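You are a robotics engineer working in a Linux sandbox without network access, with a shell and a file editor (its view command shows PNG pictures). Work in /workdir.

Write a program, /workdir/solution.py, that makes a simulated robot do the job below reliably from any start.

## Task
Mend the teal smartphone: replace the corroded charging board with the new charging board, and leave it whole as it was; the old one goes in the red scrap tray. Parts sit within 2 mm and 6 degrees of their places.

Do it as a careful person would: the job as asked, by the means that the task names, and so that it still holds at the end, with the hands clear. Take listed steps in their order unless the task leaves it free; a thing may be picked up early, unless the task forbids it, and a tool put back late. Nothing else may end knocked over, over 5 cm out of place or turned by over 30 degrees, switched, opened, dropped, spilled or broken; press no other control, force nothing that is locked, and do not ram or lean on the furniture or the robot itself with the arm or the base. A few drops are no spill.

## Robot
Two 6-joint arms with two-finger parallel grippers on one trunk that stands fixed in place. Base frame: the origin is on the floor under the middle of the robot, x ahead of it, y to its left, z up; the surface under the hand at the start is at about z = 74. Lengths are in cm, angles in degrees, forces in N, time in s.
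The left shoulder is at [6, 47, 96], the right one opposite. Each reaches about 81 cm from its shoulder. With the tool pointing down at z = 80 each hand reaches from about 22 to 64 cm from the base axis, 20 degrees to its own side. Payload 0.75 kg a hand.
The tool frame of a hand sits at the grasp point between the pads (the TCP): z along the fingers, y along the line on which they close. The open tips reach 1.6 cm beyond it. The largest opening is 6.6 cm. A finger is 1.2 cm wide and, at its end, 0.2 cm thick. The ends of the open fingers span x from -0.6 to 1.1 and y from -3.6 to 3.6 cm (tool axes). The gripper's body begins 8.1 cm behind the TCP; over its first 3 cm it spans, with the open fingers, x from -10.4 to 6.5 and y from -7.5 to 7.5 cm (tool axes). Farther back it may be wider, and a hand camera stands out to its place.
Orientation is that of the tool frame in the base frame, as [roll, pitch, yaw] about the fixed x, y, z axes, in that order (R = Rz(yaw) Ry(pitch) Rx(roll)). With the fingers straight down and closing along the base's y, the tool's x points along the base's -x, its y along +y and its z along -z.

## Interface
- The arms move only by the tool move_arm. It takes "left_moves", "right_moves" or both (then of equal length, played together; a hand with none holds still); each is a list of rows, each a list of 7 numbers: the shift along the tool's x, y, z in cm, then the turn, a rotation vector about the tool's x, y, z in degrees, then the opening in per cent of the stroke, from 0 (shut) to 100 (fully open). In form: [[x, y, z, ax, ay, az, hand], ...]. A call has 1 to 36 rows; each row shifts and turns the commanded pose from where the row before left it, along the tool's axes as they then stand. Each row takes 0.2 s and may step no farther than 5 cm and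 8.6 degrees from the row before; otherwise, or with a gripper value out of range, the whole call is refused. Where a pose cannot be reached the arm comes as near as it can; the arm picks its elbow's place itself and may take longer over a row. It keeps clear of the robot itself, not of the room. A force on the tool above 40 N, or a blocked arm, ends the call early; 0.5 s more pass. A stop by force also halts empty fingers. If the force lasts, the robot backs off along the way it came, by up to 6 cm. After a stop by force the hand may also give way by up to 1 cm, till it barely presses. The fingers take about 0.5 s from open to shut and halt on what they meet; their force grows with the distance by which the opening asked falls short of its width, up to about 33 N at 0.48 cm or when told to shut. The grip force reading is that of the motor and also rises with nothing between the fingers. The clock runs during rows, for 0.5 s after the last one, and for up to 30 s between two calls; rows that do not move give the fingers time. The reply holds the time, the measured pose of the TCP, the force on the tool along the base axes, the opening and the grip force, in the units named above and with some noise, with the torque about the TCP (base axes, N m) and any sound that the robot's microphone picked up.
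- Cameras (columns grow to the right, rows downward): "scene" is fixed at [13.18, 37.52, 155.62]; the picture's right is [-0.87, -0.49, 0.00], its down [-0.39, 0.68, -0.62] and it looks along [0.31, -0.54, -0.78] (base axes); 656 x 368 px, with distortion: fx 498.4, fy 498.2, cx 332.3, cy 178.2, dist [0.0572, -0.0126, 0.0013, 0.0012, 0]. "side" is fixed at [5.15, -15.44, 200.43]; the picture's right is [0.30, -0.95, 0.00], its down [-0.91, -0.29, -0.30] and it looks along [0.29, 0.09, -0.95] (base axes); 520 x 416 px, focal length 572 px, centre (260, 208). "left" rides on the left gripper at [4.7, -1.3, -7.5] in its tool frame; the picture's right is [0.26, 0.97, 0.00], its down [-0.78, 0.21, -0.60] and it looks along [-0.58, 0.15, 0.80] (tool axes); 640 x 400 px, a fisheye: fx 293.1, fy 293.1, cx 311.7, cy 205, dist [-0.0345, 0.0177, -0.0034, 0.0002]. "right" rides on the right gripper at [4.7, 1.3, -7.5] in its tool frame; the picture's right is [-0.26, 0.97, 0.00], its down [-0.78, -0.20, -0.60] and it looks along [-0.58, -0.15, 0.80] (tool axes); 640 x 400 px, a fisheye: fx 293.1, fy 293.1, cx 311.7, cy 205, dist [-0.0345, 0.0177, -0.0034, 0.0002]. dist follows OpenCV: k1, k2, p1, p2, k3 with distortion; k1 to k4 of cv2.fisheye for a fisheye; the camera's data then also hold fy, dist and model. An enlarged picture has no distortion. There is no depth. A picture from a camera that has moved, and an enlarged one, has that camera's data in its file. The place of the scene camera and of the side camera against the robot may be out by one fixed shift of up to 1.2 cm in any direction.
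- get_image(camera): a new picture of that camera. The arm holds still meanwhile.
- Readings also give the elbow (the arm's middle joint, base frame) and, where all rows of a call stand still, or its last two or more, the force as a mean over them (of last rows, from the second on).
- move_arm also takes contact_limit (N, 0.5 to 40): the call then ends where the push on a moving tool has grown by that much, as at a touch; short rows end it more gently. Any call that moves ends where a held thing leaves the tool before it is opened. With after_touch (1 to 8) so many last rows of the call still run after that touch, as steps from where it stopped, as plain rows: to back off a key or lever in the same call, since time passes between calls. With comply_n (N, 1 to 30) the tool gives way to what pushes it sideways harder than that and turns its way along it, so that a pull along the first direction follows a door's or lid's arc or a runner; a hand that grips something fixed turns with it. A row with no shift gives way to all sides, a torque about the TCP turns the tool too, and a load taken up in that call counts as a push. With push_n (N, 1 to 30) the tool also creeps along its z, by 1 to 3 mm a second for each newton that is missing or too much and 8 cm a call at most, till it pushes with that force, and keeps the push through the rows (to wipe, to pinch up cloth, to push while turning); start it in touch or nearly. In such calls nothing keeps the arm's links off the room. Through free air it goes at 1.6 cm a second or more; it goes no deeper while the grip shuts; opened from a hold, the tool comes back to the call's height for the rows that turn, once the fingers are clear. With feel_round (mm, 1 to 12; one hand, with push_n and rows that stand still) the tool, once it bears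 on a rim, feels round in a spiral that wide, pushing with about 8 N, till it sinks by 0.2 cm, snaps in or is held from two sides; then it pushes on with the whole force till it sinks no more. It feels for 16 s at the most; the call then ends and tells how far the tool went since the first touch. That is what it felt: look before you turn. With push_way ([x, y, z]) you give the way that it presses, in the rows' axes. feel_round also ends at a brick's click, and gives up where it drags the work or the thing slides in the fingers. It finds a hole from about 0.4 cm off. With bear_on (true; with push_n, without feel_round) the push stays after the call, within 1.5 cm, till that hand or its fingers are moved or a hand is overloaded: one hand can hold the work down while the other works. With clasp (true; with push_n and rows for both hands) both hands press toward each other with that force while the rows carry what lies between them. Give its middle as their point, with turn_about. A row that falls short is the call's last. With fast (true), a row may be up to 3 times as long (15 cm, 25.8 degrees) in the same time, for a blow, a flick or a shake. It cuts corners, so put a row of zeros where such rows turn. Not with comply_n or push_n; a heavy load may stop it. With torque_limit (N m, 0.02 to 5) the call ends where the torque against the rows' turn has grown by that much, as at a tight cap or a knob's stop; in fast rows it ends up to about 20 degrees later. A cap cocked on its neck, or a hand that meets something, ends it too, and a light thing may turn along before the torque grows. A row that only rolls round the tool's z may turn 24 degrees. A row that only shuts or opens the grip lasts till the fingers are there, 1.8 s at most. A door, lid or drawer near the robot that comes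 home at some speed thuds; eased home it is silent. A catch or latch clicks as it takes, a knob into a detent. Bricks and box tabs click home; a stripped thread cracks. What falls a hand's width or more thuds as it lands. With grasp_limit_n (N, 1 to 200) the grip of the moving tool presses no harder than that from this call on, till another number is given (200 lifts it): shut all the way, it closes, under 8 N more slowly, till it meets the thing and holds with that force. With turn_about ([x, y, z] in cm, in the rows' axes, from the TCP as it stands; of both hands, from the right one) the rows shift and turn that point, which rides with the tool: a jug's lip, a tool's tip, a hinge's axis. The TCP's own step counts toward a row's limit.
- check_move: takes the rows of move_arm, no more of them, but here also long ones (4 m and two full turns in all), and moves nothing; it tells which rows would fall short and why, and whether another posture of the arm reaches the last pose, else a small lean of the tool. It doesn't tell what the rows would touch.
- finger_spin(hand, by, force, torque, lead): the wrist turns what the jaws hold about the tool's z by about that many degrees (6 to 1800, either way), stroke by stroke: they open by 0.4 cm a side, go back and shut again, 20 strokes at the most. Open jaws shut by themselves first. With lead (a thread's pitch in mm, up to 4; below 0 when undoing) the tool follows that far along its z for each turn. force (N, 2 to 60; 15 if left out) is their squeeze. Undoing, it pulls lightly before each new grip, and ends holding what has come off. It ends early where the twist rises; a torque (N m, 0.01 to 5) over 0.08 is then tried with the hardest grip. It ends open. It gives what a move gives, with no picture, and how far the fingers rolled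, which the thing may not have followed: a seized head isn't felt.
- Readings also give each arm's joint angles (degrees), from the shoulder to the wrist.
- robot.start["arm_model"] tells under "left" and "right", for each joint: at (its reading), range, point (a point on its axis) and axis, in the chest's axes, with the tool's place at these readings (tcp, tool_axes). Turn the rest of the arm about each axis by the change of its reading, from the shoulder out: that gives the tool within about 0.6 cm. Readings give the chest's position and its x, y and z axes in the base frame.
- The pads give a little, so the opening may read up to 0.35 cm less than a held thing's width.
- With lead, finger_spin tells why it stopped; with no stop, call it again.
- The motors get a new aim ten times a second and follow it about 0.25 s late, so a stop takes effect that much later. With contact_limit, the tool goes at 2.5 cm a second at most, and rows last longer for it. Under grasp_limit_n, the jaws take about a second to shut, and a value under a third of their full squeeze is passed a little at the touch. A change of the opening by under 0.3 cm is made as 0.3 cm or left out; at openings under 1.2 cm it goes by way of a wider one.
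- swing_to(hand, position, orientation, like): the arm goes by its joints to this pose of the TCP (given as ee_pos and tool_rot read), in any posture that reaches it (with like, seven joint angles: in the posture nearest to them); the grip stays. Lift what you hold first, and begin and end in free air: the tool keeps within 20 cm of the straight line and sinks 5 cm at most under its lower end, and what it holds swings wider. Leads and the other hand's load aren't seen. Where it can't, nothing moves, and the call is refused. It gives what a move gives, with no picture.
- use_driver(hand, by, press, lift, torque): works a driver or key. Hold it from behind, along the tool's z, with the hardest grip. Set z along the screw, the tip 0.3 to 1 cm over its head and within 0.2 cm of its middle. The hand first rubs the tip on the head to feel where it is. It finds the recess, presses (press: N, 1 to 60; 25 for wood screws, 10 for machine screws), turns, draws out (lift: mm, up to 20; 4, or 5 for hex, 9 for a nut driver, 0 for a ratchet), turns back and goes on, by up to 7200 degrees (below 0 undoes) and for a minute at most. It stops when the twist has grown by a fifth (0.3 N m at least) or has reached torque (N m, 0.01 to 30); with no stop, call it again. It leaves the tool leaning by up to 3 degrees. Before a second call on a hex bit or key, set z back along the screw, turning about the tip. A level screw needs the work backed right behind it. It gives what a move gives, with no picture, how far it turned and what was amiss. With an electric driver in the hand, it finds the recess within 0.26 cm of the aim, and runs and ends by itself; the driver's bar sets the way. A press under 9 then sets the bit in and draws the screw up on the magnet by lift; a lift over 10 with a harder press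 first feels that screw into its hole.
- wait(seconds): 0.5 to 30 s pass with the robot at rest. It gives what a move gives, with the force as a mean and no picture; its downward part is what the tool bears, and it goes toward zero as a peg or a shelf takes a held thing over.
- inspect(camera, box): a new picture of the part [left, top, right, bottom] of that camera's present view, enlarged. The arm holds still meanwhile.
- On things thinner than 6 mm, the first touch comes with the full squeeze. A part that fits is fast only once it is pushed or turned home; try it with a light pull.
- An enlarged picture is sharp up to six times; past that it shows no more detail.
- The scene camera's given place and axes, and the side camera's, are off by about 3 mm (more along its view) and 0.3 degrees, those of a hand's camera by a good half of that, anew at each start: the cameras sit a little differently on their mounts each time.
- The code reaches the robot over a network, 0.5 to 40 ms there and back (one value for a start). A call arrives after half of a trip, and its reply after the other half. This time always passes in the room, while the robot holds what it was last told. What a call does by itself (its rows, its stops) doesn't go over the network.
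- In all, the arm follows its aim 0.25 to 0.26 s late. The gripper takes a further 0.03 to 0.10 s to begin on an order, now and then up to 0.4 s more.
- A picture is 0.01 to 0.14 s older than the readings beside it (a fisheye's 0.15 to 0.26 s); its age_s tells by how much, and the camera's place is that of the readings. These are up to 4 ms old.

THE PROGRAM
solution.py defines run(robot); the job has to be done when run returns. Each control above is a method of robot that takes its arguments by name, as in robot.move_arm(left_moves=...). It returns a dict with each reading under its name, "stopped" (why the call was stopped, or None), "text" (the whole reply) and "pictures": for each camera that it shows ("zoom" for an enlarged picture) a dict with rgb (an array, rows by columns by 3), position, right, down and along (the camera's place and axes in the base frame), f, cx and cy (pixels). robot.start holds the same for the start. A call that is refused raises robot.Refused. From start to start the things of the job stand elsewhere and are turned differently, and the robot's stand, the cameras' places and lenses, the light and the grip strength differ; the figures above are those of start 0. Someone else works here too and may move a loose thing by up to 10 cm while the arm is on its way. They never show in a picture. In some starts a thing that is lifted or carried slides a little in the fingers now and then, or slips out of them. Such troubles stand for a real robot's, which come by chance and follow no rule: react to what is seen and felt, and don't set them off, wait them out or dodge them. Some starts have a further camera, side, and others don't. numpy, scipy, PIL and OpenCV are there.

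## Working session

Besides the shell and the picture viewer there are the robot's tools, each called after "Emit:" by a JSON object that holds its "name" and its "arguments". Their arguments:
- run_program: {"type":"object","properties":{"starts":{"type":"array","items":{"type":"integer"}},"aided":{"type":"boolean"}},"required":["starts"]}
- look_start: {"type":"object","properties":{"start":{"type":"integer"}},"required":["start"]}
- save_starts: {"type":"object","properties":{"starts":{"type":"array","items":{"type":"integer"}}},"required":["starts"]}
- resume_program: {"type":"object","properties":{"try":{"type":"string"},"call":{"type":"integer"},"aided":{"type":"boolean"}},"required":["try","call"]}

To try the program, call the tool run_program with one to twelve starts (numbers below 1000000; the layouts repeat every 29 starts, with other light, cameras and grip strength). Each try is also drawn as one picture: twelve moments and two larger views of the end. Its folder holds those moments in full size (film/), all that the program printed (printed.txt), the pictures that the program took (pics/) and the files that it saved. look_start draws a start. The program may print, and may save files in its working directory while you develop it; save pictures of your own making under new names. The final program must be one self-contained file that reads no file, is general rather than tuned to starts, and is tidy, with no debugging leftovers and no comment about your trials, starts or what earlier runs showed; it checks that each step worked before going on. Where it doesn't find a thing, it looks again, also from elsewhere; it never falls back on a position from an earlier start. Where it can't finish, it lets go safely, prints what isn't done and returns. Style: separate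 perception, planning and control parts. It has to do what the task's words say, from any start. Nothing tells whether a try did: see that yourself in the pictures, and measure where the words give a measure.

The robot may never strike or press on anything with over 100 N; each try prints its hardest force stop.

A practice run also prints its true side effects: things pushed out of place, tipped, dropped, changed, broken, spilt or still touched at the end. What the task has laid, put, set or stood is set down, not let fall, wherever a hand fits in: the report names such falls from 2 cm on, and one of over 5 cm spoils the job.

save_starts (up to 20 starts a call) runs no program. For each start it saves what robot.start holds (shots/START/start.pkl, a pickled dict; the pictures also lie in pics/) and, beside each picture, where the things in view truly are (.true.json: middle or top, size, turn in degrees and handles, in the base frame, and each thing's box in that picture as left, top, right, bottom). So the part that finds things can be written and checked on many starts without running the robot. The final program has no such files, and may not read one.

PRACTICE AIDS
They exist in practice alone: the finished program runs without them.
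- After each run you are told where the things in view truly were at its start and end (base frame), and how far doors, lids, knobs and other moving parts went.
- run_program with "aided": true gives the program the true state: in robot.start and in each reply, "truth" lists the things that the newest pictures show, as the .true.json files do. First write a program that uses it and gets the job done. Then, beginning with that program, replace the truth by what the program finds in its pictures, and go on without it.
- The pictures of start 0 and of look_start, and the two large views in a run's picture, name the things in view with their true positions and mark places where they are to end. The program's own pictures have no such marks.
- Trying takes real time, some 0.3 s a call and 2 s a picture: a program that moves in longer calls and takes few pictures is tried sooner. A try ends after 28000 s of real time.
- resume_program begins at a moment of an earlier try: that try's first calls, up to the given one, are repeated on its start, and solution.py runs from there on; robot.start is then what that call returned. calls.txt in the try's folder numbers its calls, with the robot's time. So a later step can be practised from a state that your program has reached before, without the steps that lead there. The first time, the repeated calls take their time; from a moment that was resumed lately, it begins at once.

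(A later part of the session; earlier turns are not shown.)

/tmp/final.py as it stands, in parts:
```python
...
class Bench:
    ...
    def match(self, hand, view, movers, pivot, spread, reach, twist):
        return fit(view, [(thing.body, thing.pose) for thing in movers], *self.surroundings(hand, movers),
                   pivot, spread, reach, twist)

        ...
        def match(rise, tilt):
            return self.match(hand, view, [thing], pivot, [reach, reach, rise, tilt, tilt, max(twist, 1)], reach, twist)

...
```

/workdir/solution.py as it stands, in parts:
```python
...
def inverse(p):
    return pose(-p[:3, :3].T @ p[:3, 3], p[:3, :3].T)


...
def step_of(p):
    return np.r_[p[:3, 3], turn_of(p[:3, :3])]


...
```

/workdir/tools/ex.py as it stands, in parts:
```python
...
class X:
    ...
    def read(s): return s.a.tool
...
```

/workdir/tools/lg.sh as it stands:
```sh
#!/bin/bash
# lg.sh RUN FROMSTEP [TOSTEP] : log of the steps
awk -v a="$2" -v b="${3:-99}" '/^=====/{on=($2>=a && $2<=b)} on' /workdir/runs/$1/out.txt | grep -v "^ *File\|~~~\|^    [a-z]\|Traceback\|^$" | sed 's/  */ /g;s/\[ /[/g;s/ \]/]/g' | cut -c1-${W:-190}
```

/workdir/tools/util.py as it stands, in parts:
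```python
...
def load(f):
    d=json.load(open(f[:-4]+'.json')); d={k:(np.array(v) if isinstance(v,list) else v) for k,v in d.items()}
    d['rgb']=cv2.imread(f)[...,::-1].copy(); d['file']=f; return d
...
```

```bash
cd /workdir; tools/lg.sh 031_start2 13 14 | head -120
```

```text
===== 13 fit the charging coil call 424 real 767 cpu 47
428 resembles charging coil 0.87
431 resembles charging coil 0.72
431 pick charging coil 0.78 [0.02 -0.14 -0.86] | l tip [-11.72 17.61 -0.25] F [-4. 5. 6.] gap 6.36 off [0.6 0.1]
433 resembles charging coil 0.74
433 pick charging coil 0.78 [-0.06 -0.11 -0.86] | l tip [-11.63 17.66 -0.22] F [1. -0. 4.] gap 6.36 off [0.5 0.3]
435 touch -0.0 | l tip [-11.83 17.97 -1.27] F [-5. 8. 11.] gap 6.36 off [1.2 0.2]
437 eased -0.0 [0.01 0.12 0.19] | l tip [-11.71 17.85 -1.28] F [5. -9. -5.] gap 6.36 off [-0.9 0.4]
438 grip 15 0 1.4 [0. 0.17 0.12] | l tip [-11.7 17.91 -1.21] F [5. -7. 0.] gap 4.96 off [-0.9 0.3]
439 lift 0.45 [-0.03 -0.01 0.49]
440 lift 1.0 [-0.01 -0.08 1.08]
443 seat charging coil [-0.31 0.16 1.43] 0.37 [0.09 -0.01 0.14 0.1 0.47 0.03]
446 seat charging coil [0.05 -0.15 1.08] 0.18 [0.09 -0.01 0.14 0.09 0.48 -0.09]
452 seat charging coil [-0.01 -0.06 0.47] 0.06 [0.09 -0.01 0.14 0.1 0.49 -0.01]
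458 side 180.0 1 [0.02 -0.16 0.14] -0.13 3.62
460 side -90.0 2 [-0. -0.18 0.19] 0.16 4.63
460 check charging coil True [0.01 -0.17 0.16] 0.18 4.4
 T coil -0.8,-0.2,1 y0 t4 z0.5
460 TROUBLE the charging coil did not drop into its seat
463 fit#308 HOLDER r0.7 0.57/900 [0.07 -0.28 0.08] [-2.4 0.2 -0.1] 0.3s
463 fit#310 FRAME r0.1 0.55/900 [-0.03 -0.02 0.] [0. -0. 0.1] 0.1s
468 pick charging coil 0.78 [0.04 -0.03 -0.82] | l tip [-0.72 -0.25 1.95] F [-10. 15. 1.] gap 5.84 off [-0.5 0.5]
472 pick charging coil 0.0 [0.03 0.06 0.18] | l tip [-0.69 -0.1 0.95] F [1. 0. -8.] gap 5.84 off [-2.6 0.]
474 pick charging coil 0.0 [-0.03 0.01 -0.03] | l tip [-0.63 -0.16 1.15] F [5. -9. -8.] gap 5.84 off [-2.4 0.1]
475 grip 20 0 0.8 [-0.13 -0.06 -0.59] | l tip [-0.53 -0.27 1.7] F [-4. 7. -6.] gap 0.0 off [-2.2 0.7]
476 TROUBLE the fingers did not close on the charging coil
479 fit#327 COIL r0.4 0.21/271 [-0.07 -0.34 -0.01] [-0.9 0.2 2.3] 0.1s
479 fit#328 COIL r0.4 0.25/297 [-0.12 -0.29 0.06] [-2.6 0.6 0.8] 0.1s
479 side 180.0 0 [0. 0. 0.] 0.13 3.94
481 fit#331 HOLDER r0.7 0.58/900 [0.11 0.02 0.] [0.3 -0.7 -0.] 0.3s
481 fit#333 FRAME r0.1 0.56/892 [-0.01 0.01 0.] [0. -0. -0.] 0.1s
481 fit#334 COIL r0.4 0.28/258 [-0.36 0.03 -0.03] [-0.4 0.2 -0.] 0.1s
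481 fit#335 COIL r0.4 0.28/258 [-0.35 0.05 -0.05] [-0.5 0.1 -0.] 0.1s
481 side -90.0 0 [0. 0. 0.] 0.13 3.94
483 fit#339 HOLDER r0.1 0.60/386 [0.01 0.01 -0.02] [-0.2 0.1 -0.] 0.0s
483 fit#341 COIL r0.4 0.16/276 [-0.38 0.32 -0.06] [0. -0.1 -0.2] 0.1s
483 fit#342 COIL r0.4 0.17/276 [-0.37 0.26 -0.12] [-0.2 -0.6 -0.1] 0.1s
483 side 90.0 0 [0. 0. 0.] 0.13 3.94
485 fit#345 HOLDER r0.7 0.57/900 [-0. -0.08 -0.05] [-0.4 1.6 -0.2] 0.3s
485 fit#346 HOLDER r0.1 0.58/418 [-0. -0. -0.01] [0. 0.1 -0.] 0.0s
485 fit#347 FRAME r0.1 0.57/900 [0. 0. -0.] [0. -0. -0.] 0.1s
485 fit#348 COIL r0.4 0.24/319 [-0.3 -0.02 -0.] [-0.2 -0.2 -0.3] 0.1s
485 fit#349 COIL r0.4 0.24/320 [-0.3 -0.02 -0.] [-0.8 -0.5 -0.5] 0.1s
485 TROUBLE the charging coil is not where it was
490 search charging coil [-3. 4. 7.] yaw 180.0 0.69 0.77 [-0.71 -4.46 0.1] -0.1 27.54
 T coil -0.7,-4.4,0 y0 t28 z-1.4 | guard -5,-0.6,1 y1 t0 z0.8
494 calibrate 0.96 [-0.06 -0.01 0.19]
497 fit#370 HOLDER r0.7 0.51/900 [-0.17 0.17 -0.07] [-0.3 -0.8 0.8] 0.2s
497 fit#371 HOLDER r0.1 0.52/398 [-0.01 -0.02 -0.] [0.1 0.2 0.] 0.0s
497 fit#372 FRAME r0.1 0.55/900 [-0. 0. 0.] [0. -0. -0.] 0.1s
497 side 180.0 1 [-0.02 -0.02 -0.03] 0.03 27.88
499 side 90.0 2 [-0.02 -0.01 -0.05] -0.04 27.74
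501 fit#380 HOLDER r0.7 0.38/900 [-0.54 -0. -0.75] [0.5 0.9 0.6] 0.2s
501 fit#382 HOLDER r0.1 0.55/372 [-0. -0. -0.01] [0.1 0.1 0.] 0.0s
504 fit#386 HOLDER r0.3 0.54/561 [-0.03 -0.06 0.02] [0.1 0.1 0.1] 0.2s
504 fit#387 HOLDER r0.1 0.34/119 [-0. -0. -0.] [0. -0. 0.] 0.0s
504 fit#388 FRAME r0.1 0.59/454 [0. -0. -0.] [-0. 0. -0.] 0.1s
504 pick charging coil 0.78 [-0.13 0.2 -0.67] | r tip [-0.92 -4.59 0.61] F [-7. -6. 4.] gap 4.8 off [0.5 0.1]
507 fit#390 HOLDER r0.3 0.61/546 [0.02 0.01 -0.01] [-0. -0.1 0.1] 0.2s
507 fit#391 HOLDER r0.1 0.34/118 [0. -0. -0.] [0. 0. -0.] 0.0s
507 pick charging coil 0.78 [-0.12 0.09 -0.76] | r tip [-0.82 -4.63 0.69] F [-2. -2. -2.] gap 4.8 off [-0.9 -0.2]
509 pick charging coil 0.0 [0.24 0.03 -0.04] | r tip [-0.75 -4.71 -0.16] F [-5. -5. 8.] gap 4.8 off [0.5 0.2]
513 pick charging coil 0.0 [0.08 -0.02 -0.15] | r tip [-0.7 -4.63 0.02] F [4. 2. 2.] gap 4.8 off [0.2 0.3]
517 pick charging coil 0.0 [0.07 0.08 -0.1] | r tip [-0.8 -4.6 -0.02] F [6. 6. 0.] gap 4.8 off [-0.4 0.5]
519 pick charging coil 0.0 [0.12 0.11 -0.08] | r tip [-0.83 -4.64 -0.07] F [6. 7. -2.] gap 4.8 off [-0.2 0.4]
520 grip 0 1 0.8 [0. 0.03 0.03] | r tip [-0.76 -4.48 -0.1] F [5. 5. 1.] gap 3.92 off [-0.2 0.4]
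521 lift 0.45 [0.04 -0.01 0.44]
522 lift 1.0 [-0.03 -0.07 1.06]
522 spot charging coil [-14.75 -10.5 -1.12] -90.0 2
525 spot check charging coil 4261 0 430
529 set charging coil 0.43 | r tip [-14.67 -10.41 -0.82] F [-1. -2. 15.] gap 3.92 off [1.7 0.1]
534 resembles charging coil 0.92
534 lies charging coil [-14.44 -10.3 -1.13] -90.16 0.82
539 resembles charging coil 0.85
542 resembles charging coil 0.82
542 pick charging coil 0.78 [0.07 -0.1 -0.79] | l tip [-15.55 -10.48 -0.18] F [-7. 18. 3.] gap 6.6 off [0. 0.1]
545 touch -0.01 | l tip [-15.43 -10.6 -1.17] F [-7. 21. 13.] gap 6.6 off [1.1 0.2]
547 eased 0.02 [-0.09 0.06 0.16] | l tip [-15.35 -10.71 -1.14] F [8. -20. -5.] gap 6.6 off [-1.7 0.1]
548 grip 15 0 1.4 [-0.1 0.01 -0.01] | l tip [-15.4 -10.73 -0.97] F [-2. 6. -1.] gap 4.96 off [-1.6 0.3]
549 lift 0.45 [0.02 -0.05 0.35]
550 lift 1.0 [0.11 -0.19 1.09]
553 seat charging coil [-0.01 -0.15 1.66] 0.17 [-0.13 -0. 0.05 -0.17 0.97 0.29]
556 seat charging coil [-0.02 -0.03 0.82] 0.04 [-0.13 -0.01 0.05 -0.24 1.06 0.27]
558 seat charging coil [-0.03 -0.01 0.43] 0.04 [-0.13 -0. 0.05 -0.25 1.08 0.22]
564 side 180.0 1 [0.05 0.03 0.01] 0.05 0.32
566 fit#433 FRAME r0.1 0.60/900 [-0.02 0.01 -0.] [0. -0. -0.1] 0.1s
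566 side -90.0 2 [0.05 0.04 0.01] 0.11 0.31
566 check charging coil True [0.06 0.02 0.02] 0.08 0.0
 T coil -0.8,0,0.8 y0 t0 z0.6 | guard -5,-0.5,1 y1 t0 z0.8
===== 14 fit the back cover call 566 real 1044 cpu 69
569 resembles back cover 0.84
572 resembles back cover 0.79
572 pick back cover 1.07 [0.05 -0.04 -1.17] | l tip [-14.87 1.36 0.26] F [-4. 6. 5.] gap 6.56 off [0.4 0.1]
575 touch -0.03 | l tip [-14.91 1.42 -1.24] F [1. 0. 14.] gap 6.56 off [1.4 0.2]
577 eased 0.01 [0.13 -0.02 0.29] | l tip [-14.9 1.44 -1.23] F [3. -4. -6.] gap 6.56 off [-1.3 0.2]
578 grip 15 0 1.4 [0.06 -0.11 0.23] | l tip [-14.98 1.37 -1.18] F [4. -10. 1.] gap 5.72 off [-1.3 0.2]
579 lift 0.45 [-0.09 0.1 0.37]
580 lift 1.0 [-0.07 0.13 0.86]
584 fit#440 HOLDER r0.3 0.46/402 [-0.2 -0.16 0.06] [-2. -0.2 -0.2] 0.1s
584 fit#441 HOLDER r0.1 0.52/287 [0. 0. 0.] [-0. 0. -0.] 0.0s
584 fit#442 FRAME r0.1 0.34/115 [-0. 0.01 -0.] [-0. -0. -0.] 0.0s
584 seat back cover [0.2 -0.03 1.49] 0.24 [0.23 -0.01 0.19 0.26 0.56 0.44]
587 fit#446 FRAME r0.1 0.00/52 [-0. -0. -0.] [0. -0. 0.] 0.0s
587 seat back cover [-0.09 0.01 0.57] 0.1 [0.2 -0.01 0.2 0.38 0.64 0.35]
593 fit#450 FRAME r0.1 0.00/20 [0. 0. -0.] [0. 0. -0.] 0.0s
593 seat back cover [0.03 -0.19 0.52] 0.21 [0.2 -0.01 0.2 0.44 0.66 0.25]
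599 fit#454 FRAME r0.1 0.00/52 [-0. 0. -0.] [-0. -0. 0.] 0.0s
599 seat back cover [-0.01 -0. 0.44] 0.06 [0.2 -0.01 0.2 0.48 0.66 0.31]
605 side 180.0 1 [-0.15 0.04 0.1] 0.84 0.2
607 side -90.0 2 [-0.28 0.04 0.14] 0.74 1.22
607 check back cover True [-0.29 0.03 0.25] 0.35 0.0
 T cover -0.3,0,1.1 y1 t1 z0.5
607 TROUBLE the back cover did not drop into its seat
610 fit#468 FRAME r0.1 0.00/0 [0. 0. 0.] [0. 0. 0.] 0.0s
614 fit#472 FRAME r0.1 0.00/0 [0. 0. 0.] [0. 0. 0.] 0.0s
614 pick back cover 1.07 [-0.09 0.01 -1.04] | l tip [-1.63 0.03 2.06] F [-8. 13. 3.] gap 6.6 off [-0. 0.8]
616 fit#476 FRAME r0.1 0.00/0 [0. 0. 0.] [0. 0. 0.] 0.0s
616 pick back cover 0.0 [0.06 0.01 0.1] | l tip [-1.78 0.03 0.91] F [2. -3. 5.] gap 6.6 off [0.2 0.8]
620 fit#480 FRAME r0.1 0.00/0 [0. 0. 0.] [0. 0. 0.] 0.0s
620 pick back cover 0.0 [-0.02 -0.02 0.08] | l tip [-1.69 0.01 0.92] F [1. -0. -3.] gap 6.6 off [-1.5 0.3]
```

```bash
cd /workdir; tools/lg.sh 031_start13 6 6; tools/lg.sh 031_start20 9 9
```

```text
===== 6 take out the link cable call 146 real 320 cpu 32
151 pick link cable 0.71 [-0.06 -0.05 -0.69] | l tip [2.89 -0.86 1.37] F [-18. 26. 4.] gap 2.17 off [-0.1 0.8]
154 pick link cable 0.0 [0.03 0.01 0.03] | l tip [2.79 -0.79 0.64] F [8. -10. 4.] gap 2.17 off [-0.2 0.5]
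155 !! ['heard: pop'] None
155 grip 20 0 0.8 [0. 0.01 0.01] | l tip [2.83 -0.8 0.66] F [-6. 10. 3.] gap 1.28 off [-0.2 0.5]
156 !! ['heard: snap'] None
156 lift 0.45 [-0.09 0.04 0.08]
157 !! ['stopped in row 2 (left hand): the force on the tool passed its limit at 40 N (the readings are from after the stop); the commanded pose is now the measured one'] stopped in row 2 (l
157 TROUBLE the left arm stopped: stopped in row 2 (left hand): the force on the tool passed its limit at 40 N (the readings are from after the stop); the commanded pose is now the measured 
158 !! ['heard: pop'] None
160 spot check link cable 2975 0 3209
165 set link cable 0.04 | l tip [5.8 16.79 -1.] F [-5. 4. 14.] gap 1.27 off [2. 0.1]
170 resembles link cable 0.94
170 lies link cable [2.01 16.7 -1.04] 0.15 0.02
 T cable 2.2,16.8,-1.2 y0 t0 z-1.4
===== 9 fit the link cable call 244 real 471 cpu 39
247 resembles link cable 0.93
250 resembles link cable 0.89
250 pick link cable 0.71 [0.07 0.07 -0.71] | r tip [-16.73 6.35 -0.15] F [-4. -4. 5.] gap 2.81 off [0.2 0.2]
253 touch -0.2 | r tip [-16.73 6.2 -1.26] F [-7. -10. 13.] gap 2.81 off [1.5 0.1]
255 eased -0.04 [0.24 -0.04 0.24] | r tip [-16.76 6.18 -1.3] F [1. 3. -4.] gap 2.81 off [-1.3 0.2]
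256 grip 10 0 1.4 [0.15 0.01 0.19] | r tip [-16.67 6.23 -1.25] F [7. 11. 0.] gap 1.29 off [-1.2 0.2]
257 lift 0.45 [-0.07 -0.04 0.39]
258 lift 1.0 [0.01 0.01 0.99]
261 slide 0.03
262 seat link cable [-0.18 -0.13 1.35] 0.23 [0.25 -0. 0.15 -0.04 -0.14 -0.26]
265 seat link cable [-0.09 -0.03 0.39] 0.1 [0.25 -0. 0.15 -0.04 -0.14 -0.26]
267 seat link cable [-0.05 0.02 0.17] 0.06 [0.26 0. 0.15 -0.04 -0.15 -0.2]
273 side 180.0 1 [0.13 -0.01 0.] -1.52 0.04
275 fit#186 FRAME r0.1 0.58/714 [-0.02 0.01 0.] [-0. 0. -0.1] 0.1s
275 side 90.0 2 [-0.07 -0.07 0.] -1.89 0.05
275 check link cable True [-0. 0.05 0.27] 0.05 5.31
 T cable -0.9,-0.8,0.7 y-2 t0 z0.4
275 TROUBLE the link cable did not drop into its seat
281 pick link cable 0.71 [-0.09 0.12 -0.71] | r tip [2.64 -0.83 1.75] F [5. 4. 5.] gap 2.2 off [0.2 0.8]
285 pick link cable 0.0 [0.05 -0.06 0.09] | r tip [2.51 -0.94 0.94] F [5. 3. -3.] gap 2.2 off [-1.1 0.3]
288 pick link cable 0.0 [0.03 0.01 0.02] | r tip [2.54 -0.88 1.01] F [1. -1. -4.] gap 2.2 off [-1.3 0.3]
289 grip 10 0 0.8 [-0.05 0.07 -0.05] | r tip [2.62 -0.83 1.08] F [0. -0. -4.] gap 0.0 off [-1.4 0.5]
290 TROUBLE the fingers did not close on the link cable
293 side 180.0 1 [-0.06 0.01 -0.] -1.35 5.21
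295 fit#212 FRAME r0.1 0.59/718 [-0.03 0. 0.] [-0. 0. -0.1] 0.1s
295 side 90.0 2 [0.15 0.05 0.01] -0.28 5.19
295 fit#214 CABLE r0.2 0.54/247 [0. 0. -0.] [0.5 -0.8 0.1] 0.0s
302 pick link cable 0.71 [0.01 0.05 -0.71] | r tip [2.87 -0.86 1.29] F [10. 7. 3.] gap 2.17 off [-0.1 0.5]
304 pick link cable 0.0 [0.16 -0.05 0.06] | r tip [2.73 -0.95 0.53] F [-14. -10. 8.] gap 2.13 off [0.4 0.8]
305 grip 10 0 0.8 [0.12 0.15 0.05] | r tip [2.78 -0.76 0.53] F [-5. -2. 9.] gap 1.29 off [0.3 1.]
306 lift 0.45 [-0.06 -0.04 0.06]
307 lift 1.0 [-0.2 -0.17 0.5]
308 lift 2.0 [-0.15 -0.18 1.51]
310 slide -0.21
311 seat link cable [-0.03 0.03 1.55] 0.1 [0.03 -0.01 0.23 0.17 -0.16 1.12]
314 seat link cable [-0.18 -0.09 0.61] 0.2 [0.04 -0.01 0.23 0.16 -0.17 1.09]
317 seat link cable [0.01 0.05 0.18] 0.05 [0.05 -0. 0.23 0.15 -0.18 1.08]
323 side 180.0 1 [0.05 -0. 0.] 1.04 0.09
325 fit#247 FRAME r0.1 0.51/723 [-0. 0.01 0.] [-0. 0. -0.1] 0.1s
325 side 90.0 2 [-0.14 -0.07 0.] 1.11 0.09
325 check link cable True [-0.1 0.05 0.25] 0.27 4.81
 T cable -1,-0.8,0.7 y1 t0 z0.4
325 TROUBLE the link cable did not drop into its seat
331 pick link cable 0.71 [-0.03 0.05 -0.75] | r tip [2.52 -0.73 1.76] F [4. 2. 6.] gap 2.24 off [0.5 0.4]
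333 pick link cable 0.0 [0.01 -0.05 -0.04] | r tip [2.51 -0.78 1.04] F [5. 4. 5.] gap 2.24 off [0.3 0.8]
334 grip 10 0 0.8 [0.05 -0.08 0.16] | r tip [2.48 -0.8 0.84] F [2. 0. 6.] gap 0.0 off [0.2 0.7]
335 TROUBLE the fingers did not close on the link cable
338 side 180.0 1 [-0.02 0.02 0.] 1.35 4.73
340 fit#269 FRAME r0.1 0.51/680 [-0.01 0.01 0.] [-0. 0. 0.] 0.1s
340 side 90.0 2 [0.17 0.07 0.01] 2.37 4.71
340 fit#271 CABLE r0.2 0.58/236 [0. 0. -0.] [-0.3 -0.8 0.1] 0.0s
345 pick link cable 0.71 [-0.01 -0.02 -0.76] | r tip [2.86 -0.74 1.35] F [6. 5. 5.] gap 2.2 off [0.3 0.8]
349 pick link cable 0.0 [0.13 0.02 0.05] | r tip [2.75 -0.7 0.54] F [0. -1. 3.] gap 2.2 off [-0.2 0.7]
350 grip 10 0 0.8 [0.03 -0.01 0.03] | r tip [2.85 -0.73 0.55] F [18. 12. 6.] gap 1.29 off [-0.2 0.6]
351 lift 0.45 [-0.02 0. 0.29]
352 lift 1.0 [-0.18 -0.16 0.52]
353 lift 2.0 [-0.21 -0.15 1.54]
355 slide -0.23
356 seat link cable [-0.03 0.05 1.64] 0.11 [-0.02 -0. 0.26 -0.09 -0.1 -0.36]
359 seat link cable [-0.05 -0.15 0.41] 0.16 [-0. -0. 0.26 -0.1 -0.11 -0.36]
365 seat link cable [-0.05 0.05 0.23] 0.07 [-0. -0. 0.26 -0.09 -0.12 -0.31]
368 seat link cable [-0.05 0.05 0.27] 0.07 [-0.01 -0. 0.25 -0.09 -0.14 -0.32]
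375 side 180.0 1 [0.06 -0.03 0.] 0.92 0.07
377 fit#308 FRAME r0.1 0.53/723 [0.02 0.01 0.] [-0. 0. -0.] 0.1s
377 side 90.0 2 [-0.13 -0.11 0.] 0.87 0.08
377 check link cable True [-0.1 0.03 0.26] 0.24 4.53
381 fit#314 FRAME r0.1 0.59/892 [-0.01 0. 0.] [0. 0. 0.] 0.1s
385 press 0 [-0.09 -0.12 0.09] | r tip [-1.05 -0.93 0.47] F [-18. -12. 10.] gap 0.0 off [1.1 0.6]
386 !! ['heard: snap'] None
386 bear 1.5 | r tip [-1.01 -0.93 0.37] F [-8. -5. 14.] gap 0.0 off [1.5 1.3]
386 pressed [-0.05 -0.13 -0.01]
 T cable -1,-0.8,0.5 y1 t0 z0.3
```

```bash
cd /workdir; cat > /tmp/a1.py <<'E'
import pickle,glob,numpy as np,sys,re
np.set_printoptions(precision=2,suppress=True,linewidth=200)
for d in sorted(glob.glob('/workdir/runs/031_*')):
    D=pickle.load(open(d+'/dev.pkl','rb'));C=D['calls'];L=open(d+'/out.txt').read().split('\n')
    print(d[-11:])
    for i,l in enumerate(L):
        m=re.match(r'(\d+) check (.*?) (True|False) (\[.*?\])',l)
        if m:
            s=[x for x in L[:i] if re.match(r'\d+ seat ',x)][-1];n=int(s.split()[0])
            side='left' if 'left_moves' in C[n][1] else 'right'
            P=[np.array(C[k][2][side+'_ee_pos']) for k in (n-2,n,n+1,n+2)]
            print(' ',m.group(2)[-7:].ljust(7),re.findall(r'\[.*?\]',s)[0].ljust(20),'relax',P[1]-P[0],'open',P[2]-P[1],'rise',P[3]-P[2],'->',m.group(4))
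E
python3 /tmp/a1.py
```

```text
031_start12
  w board [-0.04  0.05  0.19]  relax [-0.05  0.08  0.04] open [ 0.09 -0.06  0.06] rise [-0.04  0.05  0.69] -> [0.   0.01 0.  ]
  k cable [-0.03 -0.02  0.27]  relax [0. 0. 0.] open [0. 0. 0.] rise [-0.06  0.21  0.3 ] -> [-0.06 -0.02  0.15]
  battery [-0.02 -0.01  0.18]  relax [-0.04  0.03  0.04] open [0.   0.04 0.02] rise [-0.08  0.01  0.52] -> [-0.07  0.03  0.09]
  speaker [ 0.03 -0.04  0.11]  relax [-0.05  0.07 -0.07] open [0.01 0.   0.01] rise [0.01 0.02 0.7 ] -> [0.   0.   0.05]
  r guard [0.   0.03 0.15]     relax [-0.02  0.03  0.03] open [ 0.03 -0.02 -0.02] rise [ 0.01 -0.04  0.58] -> [-0.01 -0.03  0.11]
  ng coil [-0.01  0.03  0.4 ]  relax [ 0.03 -0.02  0.04] open [-0.04  0.05  0.05] rise [ 0.02 -0.02  0.76] -> [-0.02  0.07  0.05]
  k cover [0.01 0.   0.37]     relax [0.   0.   0.01] open [0.   0.01 0.  ] rise [-0.08  0.08  0.4 ] -> [-0.08 -0.01  0.18]
031_start13
  w board [-0.04 -0.01  0.2 ]  relax [0.04 0.06 0.04] open [-0.03 -0.01  0.  ] rise [-0.1   0.16  0.31] -> [-0.02 -0.03  0.04]
  k cable [-0.06  0.01  0.27]  relax [-0.02  0.03  0.  ] open [ 0.07 -0.07  0.  ] rise [ 0.08 -0.06  0.66] -> [-0.05  0.01  0.12]
  battery [0.01 0.01 0.26]     relax [-0.04  0.07 -0.02] open [0.01 0.02 0.  ] rise [-0.05  0.16  0.53] -> [-0.02  0.05  0.06]
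  speaker [-0.03  0.05  0.14]  relax [0.05 0.   0.02] open [0.01 0.01 0.27] rise [ 0.13 -0.13  1.01] -> [-0.01 -0.03  0.05]
  r guard [-0.04  0.04  0.22]  relax [ 0.03 -0.01  0.01] open [0.   0.   0.02] rise [-0.07  0.24  0.43] -> [ 0.02 -0.02  0.11]
  ng coil [-0.01  0.04  0.54]  relax [ 0.08 -0.02  0.03] open [-0.02 -0.1   0.19] rise [-0.08 -0.01  0.6 ] -> [0.04 0.01 0.03]
  k cover [-0.04  0.01  0.41]  relax [ 0.04 -0.04 -0.01] open [-0.02  0.03  0.01] rise [ 0.02 -0.09  0.88] -> [-0.01 -0.    0.13]
031_start14
  w board [-0.    0.02  0.39]  relax [-0.04  0.06 -0.02] open [0.01 0.01 0.01] rise [-0.04  0.07  0.55] -> [0.01 0.04 0.  ]
  k cable [-0.    0.    0.26]  relax [-0.01  0.01 -0.01] open [-0.08 -0.12 -0.05] rise [-0.01  0.    0.63] -> [-0.06  0.01  0.14]
  battery [-0.04  0.02  0.24]  relax [-0.01  0.01  0.  ] open [0.01 0.01 0.01] rise [-0.12  0.13  0.56] -> [-0.04  0.03  0.01]
  speaker [ 0.03 -0.04  0.23]  relax [-0.05  0.06  0.01] open [0.01 0.   0.01] rise [-0.1   0.09  0.64] -> [-0.02  0.03  0.04]
  r guard [-0.01 -0.01  0.23]  relax [0.   0.   0.01] open [-0.03  0.05  0.01] rise [-0.07  0.2   0.52] -> [-0.   -0.08  0.11]
  ng coil [-0.03  0.    0.53]  relax [0.01 0.   0.02] open [ 0.02 -0.02  0.03] rise [-0.09  0.11  0.55] -> [ 0.02 -0.01 -0.02]
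  k cover [-0.01  0.01  0.4 ]  relax [-0.04  0.05  0.02] open [-0.01  0.01  0.01] rise [-0.1   0.12  0.53] -> [ 0.   -0.03  0.1 ]
031_start15
  w board [-0.02  0.04  0.24]  relax [-0.03  0.01  0.01] open [0.05 0.03 0.05] rise [-0.04 -0.1   0.4 ] -> [-0.   -0.05  0.03]
  k cable [-0.03  0.04  0.22]  relax [-0.01 -0.01  0.  ] open [ 0.   -0.01  0.01] rise [-0.06  0.    0.54] -> [-0.08  0.01  0.16]
  battery [-0.03  0.03  0.41]  relax [ 0.03 -0.01  0.01] open [ 0.02 -0.01  0.01] rise [-0.08 -0.11  0.19] -> [ 0.06 -0.   -0.04]
  speaker [-0.04 -0.02  0.17]  relax [-0.01  0.01 -0.01] open [ 0.   -0.06  0.02] rise [-0.05  0.03  0.65] -> [0.01 0.05 0.01]
  r guard [ 0.02 -0.01  0.28]  relax [0.01 0.01 0.02] open [ 0.04 -0.04  0.03] rise [ 0.02 -0.09  0.42] -> [-0.04  0.01  0.11]
  ng coil [0.03 0.04 0.4 ]     relax [-0.01 -0.04 -0.05] open [0.01 0.   0.02] rise [-0.1  -0.12  0.37] -> [-0.03  0.02  0.03]
  k cover [0.04 0.02 0.49]     relax [ 0.03 -0.04 -0.01] open [-0.01  0.    0.  ] rise [-0.04 -0.03  0.52] -> [ 0.03 -0.01  0.04]
/031_start2
  w board [0.03 0.01 0.29]     relax [ 0.02 -0.04 -0.05] open [-0.03  0.04 -0.02] rise [ 0.08 -0.1   0.85] -> [-0.03  0.02 -0.01]
  k cable [-0.04 -0.03  0.2 ]  relax [-0.01  0.    0.01] open [0.02 0.01 0.06] rise [ 0.02 -0.02  0.32] -> [ 0.05  0.01 -0.02]
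  battery [ 0.01 -0.03  0.31]  relax [ 0.   -0.01  0.  ] open [-0.02 -0.02  0.  ] rise [-0.18  0.2   0.11] -> [-0.03 -0.03  0.04]
  speaker [0.02 0.04 0.21]     relax [-0.01  0.   -0.07] open [-0.04  0.05  0.02] rise [-0.02  0.09  0.52] -> [0.   0.04 0.04]
  r guard [-0.04  0.05  0.2 ]  relax [-0.01  0.02  0.01] open [-0.04  0.06  0.03] rise [-0.05  0.07  0.45] -> [ 0.05 -0.02  0.11]
  ng coil [-0.01 -0.06  0.47]  relax [ 0.01 -0.07 -0.01] open [ 0.    0.01 -0.02] rise [-0.01  0.08  0.22] -> [ 0.01 -0.17  0.16]
  ng coil [-0.03 -0.01  0.43]  relax [-0.02  0.04 -0.09] open [ 0.    0.01 -0.09] rise [-0.05  0.16  0.44] -> [0.06 0.02 0.02]
  k cover [-0.01 -0.    0.44]  relax [0.01 0.04 0.02] open [-0.02  0.04  0.01] rise [ 0.02 -0.02  0.76] -> [-0.29  0.03  0.25]
  k cover [-0.01  0.03  0.32]  relax [-0.02 -0.01 -0.06] open [-0.02 -0.01  0.  ] rise [-0.08  0.23  0.46] -> [-0.02 -0.01  0.14]
031_start20
  w board [ 0.01 -0.02  0.29]  relax [0.02 0.   0.08] open [0.04 0.02 0.04] rise [0.23 0.26 0.74] -> [ 0.02  0.   -0.  ]
  k cable [-0.05  0.02  0.17]  relax [-0.03 -0.04  0.02] open [-0.03 -0.07  0.04] rise [-0.14 -0.14  0.52] -> [-0.    0.05  0.27]
  k cable [0.01 0.05 0.18]     relax [ 0.    0.   -0.01] open [-0.01  0.07  0.01] rise [-0.21 -0.17  0.32] -> [-0.1   0.05  0.25]
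  k cable [-0.05  0.05  0.27]  relax [0.04 0.05 0.07] open [0.03 0.02 0.  ] rise [-0.17 -0.15  0.2 ] -> [-0.1   0.03  0.26]
  battery [0.01 0.   0.21]     relax [-0.13 -0.08 -0.08] open [-0.01  0.01  0.02] rise [0.04 0.06 1.  ] -> [ 0.04 -0.04 -0.09]
  speaker [-0.04  0.03  0.09]  relax [-0.01 -0.01 -0.04] open [-0.01 -0.01  0.  ] rise [-0.08 -0.07  0.7 ] -> [-0.06  0.04  0.  ]
  r guard [ 0.05 -0.02  0.13]  relax [-0.01  0.    0.02] open [0.   0.   0.07] rise [-0.1  -0.13  0.63] -> [-0.04  0.01  0.12]
  ng coil [-0.04 -0.04  0.54]  relax [0.   0.02 0.01] open [0.   0.   0.01] rise [-0.09 -0.07  0.34] -> [ 0.01 -0.01  0.04]
  k cover [0.01 0.01 0.34]     relax [-0.08 -0.04 -0.23] open [-0.05 -0.09  0.07] rise [0.11 0.06 0.94] -> [0.06 0.01 0.05]
```

```bash
cd /workdir; tools/lg.sh 031_start20 12 12
```

```text
===== 12 fit the connector guard call 462 real 846 cpu 59
465 resembles connector guard 0.48
469 resembles connector guard 0.42
469 pick connector guard 0.73 [-0.11 0.06 -0.77] | r tip [-17.58 -6.3 -0.48] F [4. 3. 2.] gap 3.12 off [0.5 0.1]
472 touch 0.01 | r tip [-17.87 -6.52 -1.31] F [-10. -11. 15.] gap 3.08 off [1.6 0.5]
474 eased 0.02 [0.23 -0.19 0.05] | r tip [-17.95 -6.56 -1.29] F [-2. -2. -5.] gap 3.12 off [-0.8 0.1]
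475 grip 0 0 1.4 [0.19 -0.23 0.03] | r tip [-17.92 -6.6 -1.27] F [7. 6. 1.] gap 1.6 off [-0.8 0.1]
476 lift 0.45 [-0.12 -0.15 0.35]
477 lift 1.0 [-0.14 -0.17 0.83]
480 slide -0.03
481 fit#380 FRAME r0.1 0.61/655 [-0.01 0.02 0.] [0. 0. 0.1] 0.1s
481 seat connector guard [-0.53 -0.49 1.08] 0.72 [0.32 0.01 0.03 0.01 0.82 0.05]
483 seat connector guard [0.11 -0.06 0.52] 0.13 [0.32 0.01 0.03 0.01 0.81 -0.08]
489 seat connector guard [0.24 0.04 0.23] 0.25 [0.32 0.01 0.03 0.02 0.8 -0.1]
495 seat connector guard [0.15 -0.03 0.26] 0.15 [0.32 0.01 0.03 0.03 0.79 -0.14]
501 seat connector guard [0.08 -0. 0.22] 0.08 [0.32 0.01 0.03 0.04 0.78 -0.21]
507 seat connector guard [0.11 0. 0.16] 0.11 [0.32 0.01 0.03 0.05 0.77 -0.2]
513 seat connector guard [0.11 -0.01 0.14] 0.12 [0.32 0.01 0.03 0.05 0.76 -0.2]
519 seat connector guard [0.13 -0.01 0.15] 0.13 [0.32 0.01 0.03 0.06 0.75 -0.23]
525 seat connector guard [0.13 -0.02 0.14] 0.13 [0.32 0.01 0.03 0.07 0.75 -0.25]
528 seat connector guard [0.14 -0.02 0.16] 0.15 [0.32 0.01 0.03 0.08 0.74 -0.29]
534 seat connector guard [0.18 -0.01 0.21] 0.19 [0.32 0.01 0.03 0.09 0.73 -0.28]
539 seat connector guard [0.2 -0.02 0.22] 0.21 [0.32 0.01 0.03 0.09 0.72 -0.3]
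541 seat connector guard [0.21 -0.02 0.22] 0.21 [0.32 0.01 0.03 0.1 0.71 -0.34]
543 seat connector guard [0.19 -0.02 0.17] 0.2 [0.32 0.01 0.03 0.11 0.7 -0.33]
545 TROUBLE the connector guard cannot be lined up with its seat
548 slide -0.04
549 seat connector guard [0.07 -0.15 1.29] 0.17 [0.32 0.01 0.03 0.12 0.7 -0.36]
551 seat connector guard [0.24 0.08 0.72] 0.25 [0.32 0.01 0.03 0.13 0.69 -0.38]
555 seat connector guard [0.24 0. 0.28] 0.24 [0.32 0.01 0.03 0.13 0.68 -0.37]
561 seat connector guard [0.08 -0. 0.17] 0.08 [0.32 0.01 0.03 0.14 0.68 -0.35]
567 seat connector guard [0.38 -0.05 0.33] 0.39 [0.32 0.01 0.03 0.15 0.67 -0.31]
572 seat connector guard [0.16 -0.05 0.28] 0.18 [0.32 0.01 0.03 0.16 0.66 -0.31]
578 seat connector guard [0.05 -0.02 0.13] 0.05 [0.32 0.01 0.03 0.16 0.65 -0.33]
584 fit#465 FRAME r0.1 0.61/732 [0. -0.01 -0.] [0. -0. -0.1] 0.1s
584 side 90.0 1 [-0.03 -0.05 0.] 0.23 0.01
586 side 180.0 2 [0.05 0. 0.] 0.35 0.01
586 check connector guard True [-0.04 0.01 0.12] 0.05 0.0
 T guard -5,-0.6,1.1 y0 t0 z0.9
589 fit#473 HOLDER r0.7 0.59/816 [-0.03 -0.01 0.03] [-0.2 -0. -0.] 0.2s
589 fit#474 HOLDER r0.1 0.53/441 [0.01 -0. -0.] [0. 0.1 -0.] 0.0s
592 press 0 [0.01 -0.01 0.04] | r tip [-4.98 -0.58 1.24] F [-18. -13. 10.] gap 0.0 off [1.1 0.5]
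593 !! ['heard: snap'] None
593 bear 1.5 | r tip [-5.03 -0.62 1.13] F [-13. -9. 17.] gap 0.0 off [1.7 0.7]
593 pressed [-0.04 -0.06 -0.07]
 T guard -5,-0.6,1 y0 t0 z0.8
```

```bash
cd /workdir; cat > /tmp/a2.py <<'E'
import pickle,glob,numpy as np,sys,re
np.set_printoptions(precision=2,suppress=True,linewidth=200)
D=pickle.load(open('/workdir/runs/'+sys.argv[1]+'/dev.pkl','rb'));a,b=map(int,sys.argv[2:4])
for m in D['moves']:
    if a<=m['n']<=b:
        r=D['calls'][m['n']-1][2];s=m['side']
        print(m['n'],'want',m['path'][-1]-m['q'],'got',m['got']-m['q'],'off',m['off'][:4],'aim-q',(m['aim']-m['got'])[:4],'p',np.array(r[s+'_ee_pos']),m['F'].round(0))
E
python3 /tmp/a2.py 031_start20 483 520
```

```text
484 want [ 0.04  0.37 -0.12 -0.12 -0.31 -0.08] got [-0.02  0.53 -0.36 -0.16 -0.2  -0.04] off [-0.03  0.07 -0.2   0.17] aim-q [ 0.07  0.37 -0.09  0.14] p [ 49.04 -14.93  77.91] [-17. -14.   4.]
485 want [ 0.05  0.06 -0.18  0.05  0.36 -0.06] got [ 0.02 -0.02 -0.44  0.14  0.62 -0.26] off [-0.01 -0.01 -0.08  0.18] aim-q [ 0.08 -0.18  0.01  0.12] p [ 49.04 -14.85  78.13] [-16. -12.   1.]
486 want [ 0.03  0.2  -0.   -0.1   0.06  0.19] got [ 0.02  0.25 -0.05 -0.1  -0.14  0.06] off [0.01 0.03 0.05 0.14] aim-q [0.06 0.36 0.1  0.08] p [ 49.05 -14.86  77.92] [-15. -12.   2.]
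487 want [ 0.03  0.02 -0.08 -0.03  0.35  0.15] got [-0.01  0.04 -0.11  0.07  0.15 -0.04] off [0.01 0.01 0.08 0.14] aim-q [ 0.08 -0.61 -0.01  0.03] p [ 49.04 -14.85  77.93] [-3. -2. -2.]
488 want [ 0.03  0.02 -0.06 -0.08  0.31  0.17] got [ 0.    0.02 -0.06  0.    0.04  0.  ] off [ 0.03 -0.    0.09  0.09] aim-q [ 0.09 -0.59  0.01 -0.05] p [ 49.05 -14.84  77.94] [-4. -2. -1.]
490 want [ 0.    0.04 -0.04 -0.03  0.33  0.13] got [ 0.17 -0.09  0.11 -0.19  0.47  0.65] off [ 0.04 -0.    0.09  0.05] aim-q [-0.12 -0.3  -0.13  0.18] p [ 48.83 -14.88  77.97] [-3. -3.  0.]
491 want [-0.08  0.09 -0.09 -0.09 -0.21 -0.3 ] got [-0.11  0.04 -0.46  0.01  0.04 -0.62] off [-0.04  0.06  0.01  0.13] aim-q [-0.12  0.13  0.29 -0.03] p [ 49.08 -14.81  78.15] [-11.  -7.   3.]
492 want [-0.03  0.18  0.11  0.06  0.06  0.17] got [-0.02  0.1   0.08 -0.01 -0.17  0.29] off [-0.03  0.09  0.2   0.07] aim-q [-0.08  0.52  0.37  0.18] p [ 49.08 -14.84  78.02] [1. 1. 5.]
493 want [-0.01  0.08  0.04  0.08  0.22 -0.13] got [-0.01  0.05 -0.05 -0.04  0.63 -0.  ] off [-0.03  0.13  0.21  0.11] aim-q [-0.05  0.1   0.34  0.28] p [ 48.93 -14.99  77.99] [-6. -4.  2.]
494 want [-0.01  0.07 -0.01  0.14 -0.31 -0.13] got [ 0.    0.02 -0.06  0.12 -0.16  0.05] off [-0.03  0.15  0.25  0.17] aim-q [-0.05  0.08  0.3   0.26] p [ 48.97 -14.91  78.  ] [-13. -10.   3.]
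496 want [-0.03  0.08  0.02  0.03 -0.14 -0.25] got [ 0.03  0.01  0.03 -0.01 -0.4   0.04] off [-0.04  0.18  0.28  0.18] aim-q [-0.15  0.15  0.31  0.26] p [ 49.05 -14.82  77.98] [1. 1. 4.]
497 want [-0.05  0.05  0.03  0.01  0.21 -0.26] got [-0.12  0.05  0.07  0.3   0.05 -0.85] off [-0.07  0.21  0.27  0.21] aim-q [-0.06 -0.08  0.28 -0.08] p [ 49.   -14.88  77.9 ] [5. 4. 1.]
498 want [ 0.   -0.   -0.03 -0.1   0.14  0.42] got [ 0.13 -0.06  0.07 -0.16  0.34  0.59] off [-0.03  0.21  0.25  0.06] aim-q [-0.16 -0.56  0.09  0.07] p [ 48.85 -14.91  77.92] [ 0.  1. -1.]
499 want [-0.06  0.04 -0.06 -0.13 -0.24 -0.01] got [-0.    0.03 -0.09  0.    0.05 -0.01] off [-0.1   0.24  0.2   0.09] aim-q [-0.23 -0.21  0.15 -0.1 ] p [ 48.87 -14.9   77.93] [-17. -11.   1.]
500 want [-0.06  0.04 -0.04 -0.12 -0.22 -0.01] got [ 0.02 -0.02  0.03 -0.06 -0.08  0.05] off [-0.12  0.24  0.22  0.03] aim-q [-0.27 -0.16  0.11 -0.09] p [ 48.89 -14.89  77.94] [-19. -12.   3.]
502 want [-0.05  0.05 -0.03 -0.06 -0.15 -0.06] got [ 0.01  0.02 -0.02 -0.    0.    0.01] off [-0.16  0.27  0.19 -0.  ] aim-q [-0.28 -0.05  0.15 -0.11] p [ 48.89 -14.88  77.93] [-6. -3.  4.]
503 want [-0.05  0.04 -0.03 -0.07 -0.12 -0.07] got [-0.02  0.07 -0.11  0.07  0.13 -0.05] off [-0.19  0.28  0.19 -0.03] aim-q [-0.29 -0.21  0.25 -0.22] p [ 48.89 -14.88  77.92] [-7. -3.  4.]
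504 want [-0.04  0.02 -0.01 -0.11 -0.14 -0.04] got [-0.02 -0.01  0.06  0.09 -0.12 -0.26] off [-0.2   0.27  0.23 -0.1 ] aim-q [-0.28 -0.33  0.14 -0.35] p [ 48.89 -14.87  77.9 ] [-4. -0.  3.]
505 want [-0.03  0.01 -0.03 -0.16 -0.08  0.18] got [ 0.05  0.02 -0.06 -0.16  0.02  0.32] off [-0.21  0.28  0.19 -0.2 ] aim-q [-0.34 -0.47  0.15 -0.27] p [ 48.91 -14.86  77.91] [-6. -3.  4.]
506 want [-0.05  0.01 -0.01 -0.08 -0.05 -0.07] got [ 0.02 -0.04  0.12 -0.07 -0.16  0.05] off [-0.25  0.28  0.21 -0.2 ] aim-q [-0.4  -0.42  0.06 -0.26] p [ 48.91 -14.86  77.89] [-0.  2.  3.]
508 want [-0.07  0.01 -0.06 -0.09 -0.01 -0.06] got [-0.    0.02  0.   -0.   -0.02  0.  ] off [-0.29  0.3   0.14 -0.21] aim-q [-0.46 -0.45  0.01 -0.34] p [ 48.91 -14.86  77.87] [-10.  -5.   2.]
509 want [-0.07 -0.01 -0.07 -0.09  0.02 -0.06] got [ 0.03  0.04 -0.07 -0.09  0.09 -0.03] off [-0.33  0.29  0.11 -0.25] aim-q [-0.52 -0.65 -0.   -0.3 ] p [ 48.91 -14.86  77.87] [-8. -3.  1.]
510 want [-0.09 -0.01 -0.05 -0.04 -0.   -0.  ] got [ 0.   -0.01 -0.    0.    0.01 -0.  ] off [-0.38  0.27  0.11 -0.25] aim-q [-0.58 -0.72  0.01 -0.31] p [ 48.91 -14.86  77.88] [-16.  -9.   0.]
511 want [-0.09 -0.01 -0.05 -0.04 -0.02 -0.  ] got [0. 0. 0. 0. 0. 0.] off [-0.43  0.27  0.09 -0.27] aim-q [-0.62 -0.63 -0.02 -0.33] p [ 48.91 -14.86  77.88] [-2.  3.  1.]
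512 want [-0.09 -0.01 -0.05 -0.04 -0.02 -0.  ] got [-0.01 -0.01  0.03  0.   -0.02 -0.11] off [-0.47  0.27  0.06 -0.28] aim-q [-0.66 -0.61 -0.1  -0.34] p [ 48.91 -14.87  77.88] [-11.  -4.   0.]
514 want [-0.08 -0.01 -0.06 -0.01 -0.03  0.11] got [-0.01 -0.01  0.02  0.09 -0.07  0.05] off [-0.51  0.27  0.02 -0.3 ] aim-q [-0.67 -0.68 -0.14 -0.41] p [ 48.91 -14.85  77.88] [-10.  -3.   0.]
515 want [-0.07 -0.01 -0.06 -0.08  0.01  0.05] got [-0.04  0.06 -0.12  0.07  0.14 -0.07] off [-0.54  0.27 -0.02 -0.35] aim-q [-0.67 -0.74 -0.04 -0.55] p [ 48.92 -14.86  77.88] [-9. -2.  1.]
516 want [-0.06 -0.02 -0.04 -0.09 -0.02  0.07] got [ 0.01 -0.05  0.1  -0.07 -0.13  0.14] off [-0.56  0.24  0.01 -0.42] aim-q [-0.7  -0.76 -0.22 -0.5 ] p [ 48.93 -14.87  77.88] [-4.  1.  1.]
517 want [-0.06 -0.01 -0.06 -0.04  0.01 -0.05] got [ 0.03  0.04 -0.08 -0.09  0.1   0.07] off [-0.59  0.25 -0.06 -0.44] aim-q [-0.75 -0.76 -0.13 -0.41] p [ 48.93 -14.87  77.88] [-4.  1. -0.]
518 want [-0.07 -0.02 -0.05  0.01 -0.01 -0.08] got [ 0.01  0.01 -0.02  0.    0.01  0.01] off [-0.64  0.23 -0.05 -0.41] aim-q [-0.8  -0.83 -0.14 -0.4 ] p [ 48.93 -14.86  77.88] [-14.  -5.   0.]
520 want [-0.07 -0.02 -0.04 -0.    0.03 -0.08] got [-0.01  0.01 -0.03  0.    0.03 -0.01] off [-0.67  0.21 -0.07 -0.41] aim-q [-0.83 -0.85 -0.15 -0.41] p [ 48.94 -14.86  77.89] [-4.  1.  0.]
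```

```bash
cd /workdir; python3 - <<'E'
import pickle,numpy as np
np.set_printoptions(precision=2,suppress=True,linewidth=200)
import sys;sys.path.insert(0,'/workdir')
from solution import *
D=pickle.load(open('runs/031_start2/dev.pkl','rb'))
for k,f in enumerate(D['fits']):
    if 583<=f['call']<=607:
        d=step_of(inverse(f['pivot'])@f['motion']@f['pivot']);print(k,f['call'],f['movers'][0][0],round(f['support'],2),f['count'],d,f['pose'][:3,3])
for n in range(598,606):
    c=D['calls'][n-1];t=[x for x in c[2].get('truth',[]) if 'cover' in x['name']]
    print(n,c[0],c[2].get('left_ee_pos'),c[2].get('left_finger_gap'),[(x['centre'],x['yaw'],x['tilt']) for x in t])
E
python3 tools/pv.py 031_start2 f452 f455 605 607
```

```text
440 584 HOLDER 0.46 402 [-0.2  -0.16  0.06 -2.04 -0.21 -0.18] [-8.42 -1.47 10.05]
441 584 HOLDER 0.52 287 [ 0.    0.    0.   -0.02  0.01 -0.  ] [-8.18 -1.67  9.97]
442 584 FRAME 0.34 115 [-0.    0.01 -0.   -0.   -0.   -0.01] [-8.18 -1.67  9.97]
443 584 COVER 0.75 379 [ 0.1   0.02  0.02  0.14 -0.57  0.49] [-8.18 -1.67  9.97]
444 587 HOLDER 0.65 512 [ 0.08  0.02 -0.01 -0.    0.33 -0.07] [-8.25 -1.51  9.16]
445 587 HOLDER 0.72 460 [ 0.  0.  0. -0.  0. -0.] [-8.38 -1.54  9.13]
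446 587 FRAME 0.0 52 [-0. -0. -0.  0. -0.  0.] [-8.38 -1.54  9.13]
447 587 COVER 0.78 378 [-0.03  0.    0.01  0.13 -0.08 -0.05] [-8.38 -1.54  9.13]
448 593 HOLDER 0.66 501 [-0.    0.01  0.01 -0.04  0.13  0.04] [-8.23 -1.57  9.13]
449 593 HOLDER 0.75 444 [ 0. -0. -0. -0.  0.  0.] [-8.25 -1.58  9.11]
450 593 FRAME 0.0 20 [ 0.  0. -0.  0.  0. -0.] [-8.25 -1.58  9.11]
451 593 COVER 0.84 378 [-0.   -0.01  0.    0.09 -0.02 -0.08] [-8.25 -1.58  9.11]
452 599 HOLDER 0.66 510 [-0.   -0.01 -0.02  0.03  0.02 -0.02] [-8.3  -1.42  9.01]
453 599 HOLDER 0.74 458 [-0. -0. -0.  0. -0. -0.] [-8.3  -1.41  9.02]
454 599 FRAME 0.0 52 [-0.  0. -0. -0. -0.  0.] [-8.3  -1.41  9.02]
455 599 COVER 0.83 378 [-0.    0.01  0.    0.02 -0.    0.06] [-8.3  -1.41  9.02]
456 605 HOLDER 0.82 345 [ 0.04  0.15 -0.03  1.87 -0.    0.28] [-8.29  0.49 12.21]
457 605 HOLDER 0.85 372 [-0.   -0.    0.    0.02 -0.    0.  ] [-8.34  0.75 12.28]
458 605 FRAME 0.78 9 [ 0.02  0.    0.   -0.    0.    0.01] [-8.33  0.76 12.28]
459 605 COVER 0.87 343 [-0.15  0.04  0.1  -0.13 -0.15  0.94] [-8.33  0.76 12.28]
460 607 HOLDER 0.75 323 [ 0.11 -0.   -0.    0.35 -0.1  -0.08] [-1.7  -3.19 12.59]
461 607 HOLDER 0.76 237 [-0.    0.    0.   -0.08  0.02  0.03] [-1.77 -3.11 12.62]
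462 607 FRAME 0.72 82 [ 0.   -0.01 -0.    0.   -0.    0.01] [-1.78 -3.13 12.61]
463 607 COVER 0.93 259 [-0.13  0.    0.05 -0.58 -0.84 -0.1 ] [-1.78 -3.13 12.61]
464 607 COVER 0.83 337 [-0.   -0.01 -0.    0.78  1.43  0.35] [-8.33  0.76 12.28]
465 607 COVER 0.7 255 [-0.    0.   -0.   -2.42 -0.46  0.08] [-1.78 -3.13 12.61]
598 move_arm [42.12, 0.33, 78.26] 5.72 [([43.6, 0.5, 76.8], -90.0, 0)]
599 inspect None None [([43.6, 0.5, 76.8], -90.0, 0)]
600 move_arm [42.13, 0.37, 78.28] 5.72 [([43.5, 0.6, 76.8], -90.0, 0)]
601 move_arm [42.11, 0.41, 78.29] 6.6 [([43.5, 0.5, 76.5], -89.0, 1)]
602 move_arm [42.13, 0.39, 79.05] 6.6 [([43.5, 0.5, 76.5], -89.0, 1)]
603 move_arm [42.13, 0.48, 79.79] 6.6 [([43.5, 0.5, 76.5], -89.0, 1)]
604 move_arm [40.42, 2.37, 79.99] 6.6 [([43.5, 0.5, 76.5], -89.0, 1)]
605 inspect None None [([43.5, 0.5, 76.5], -89.0, 1)]
```

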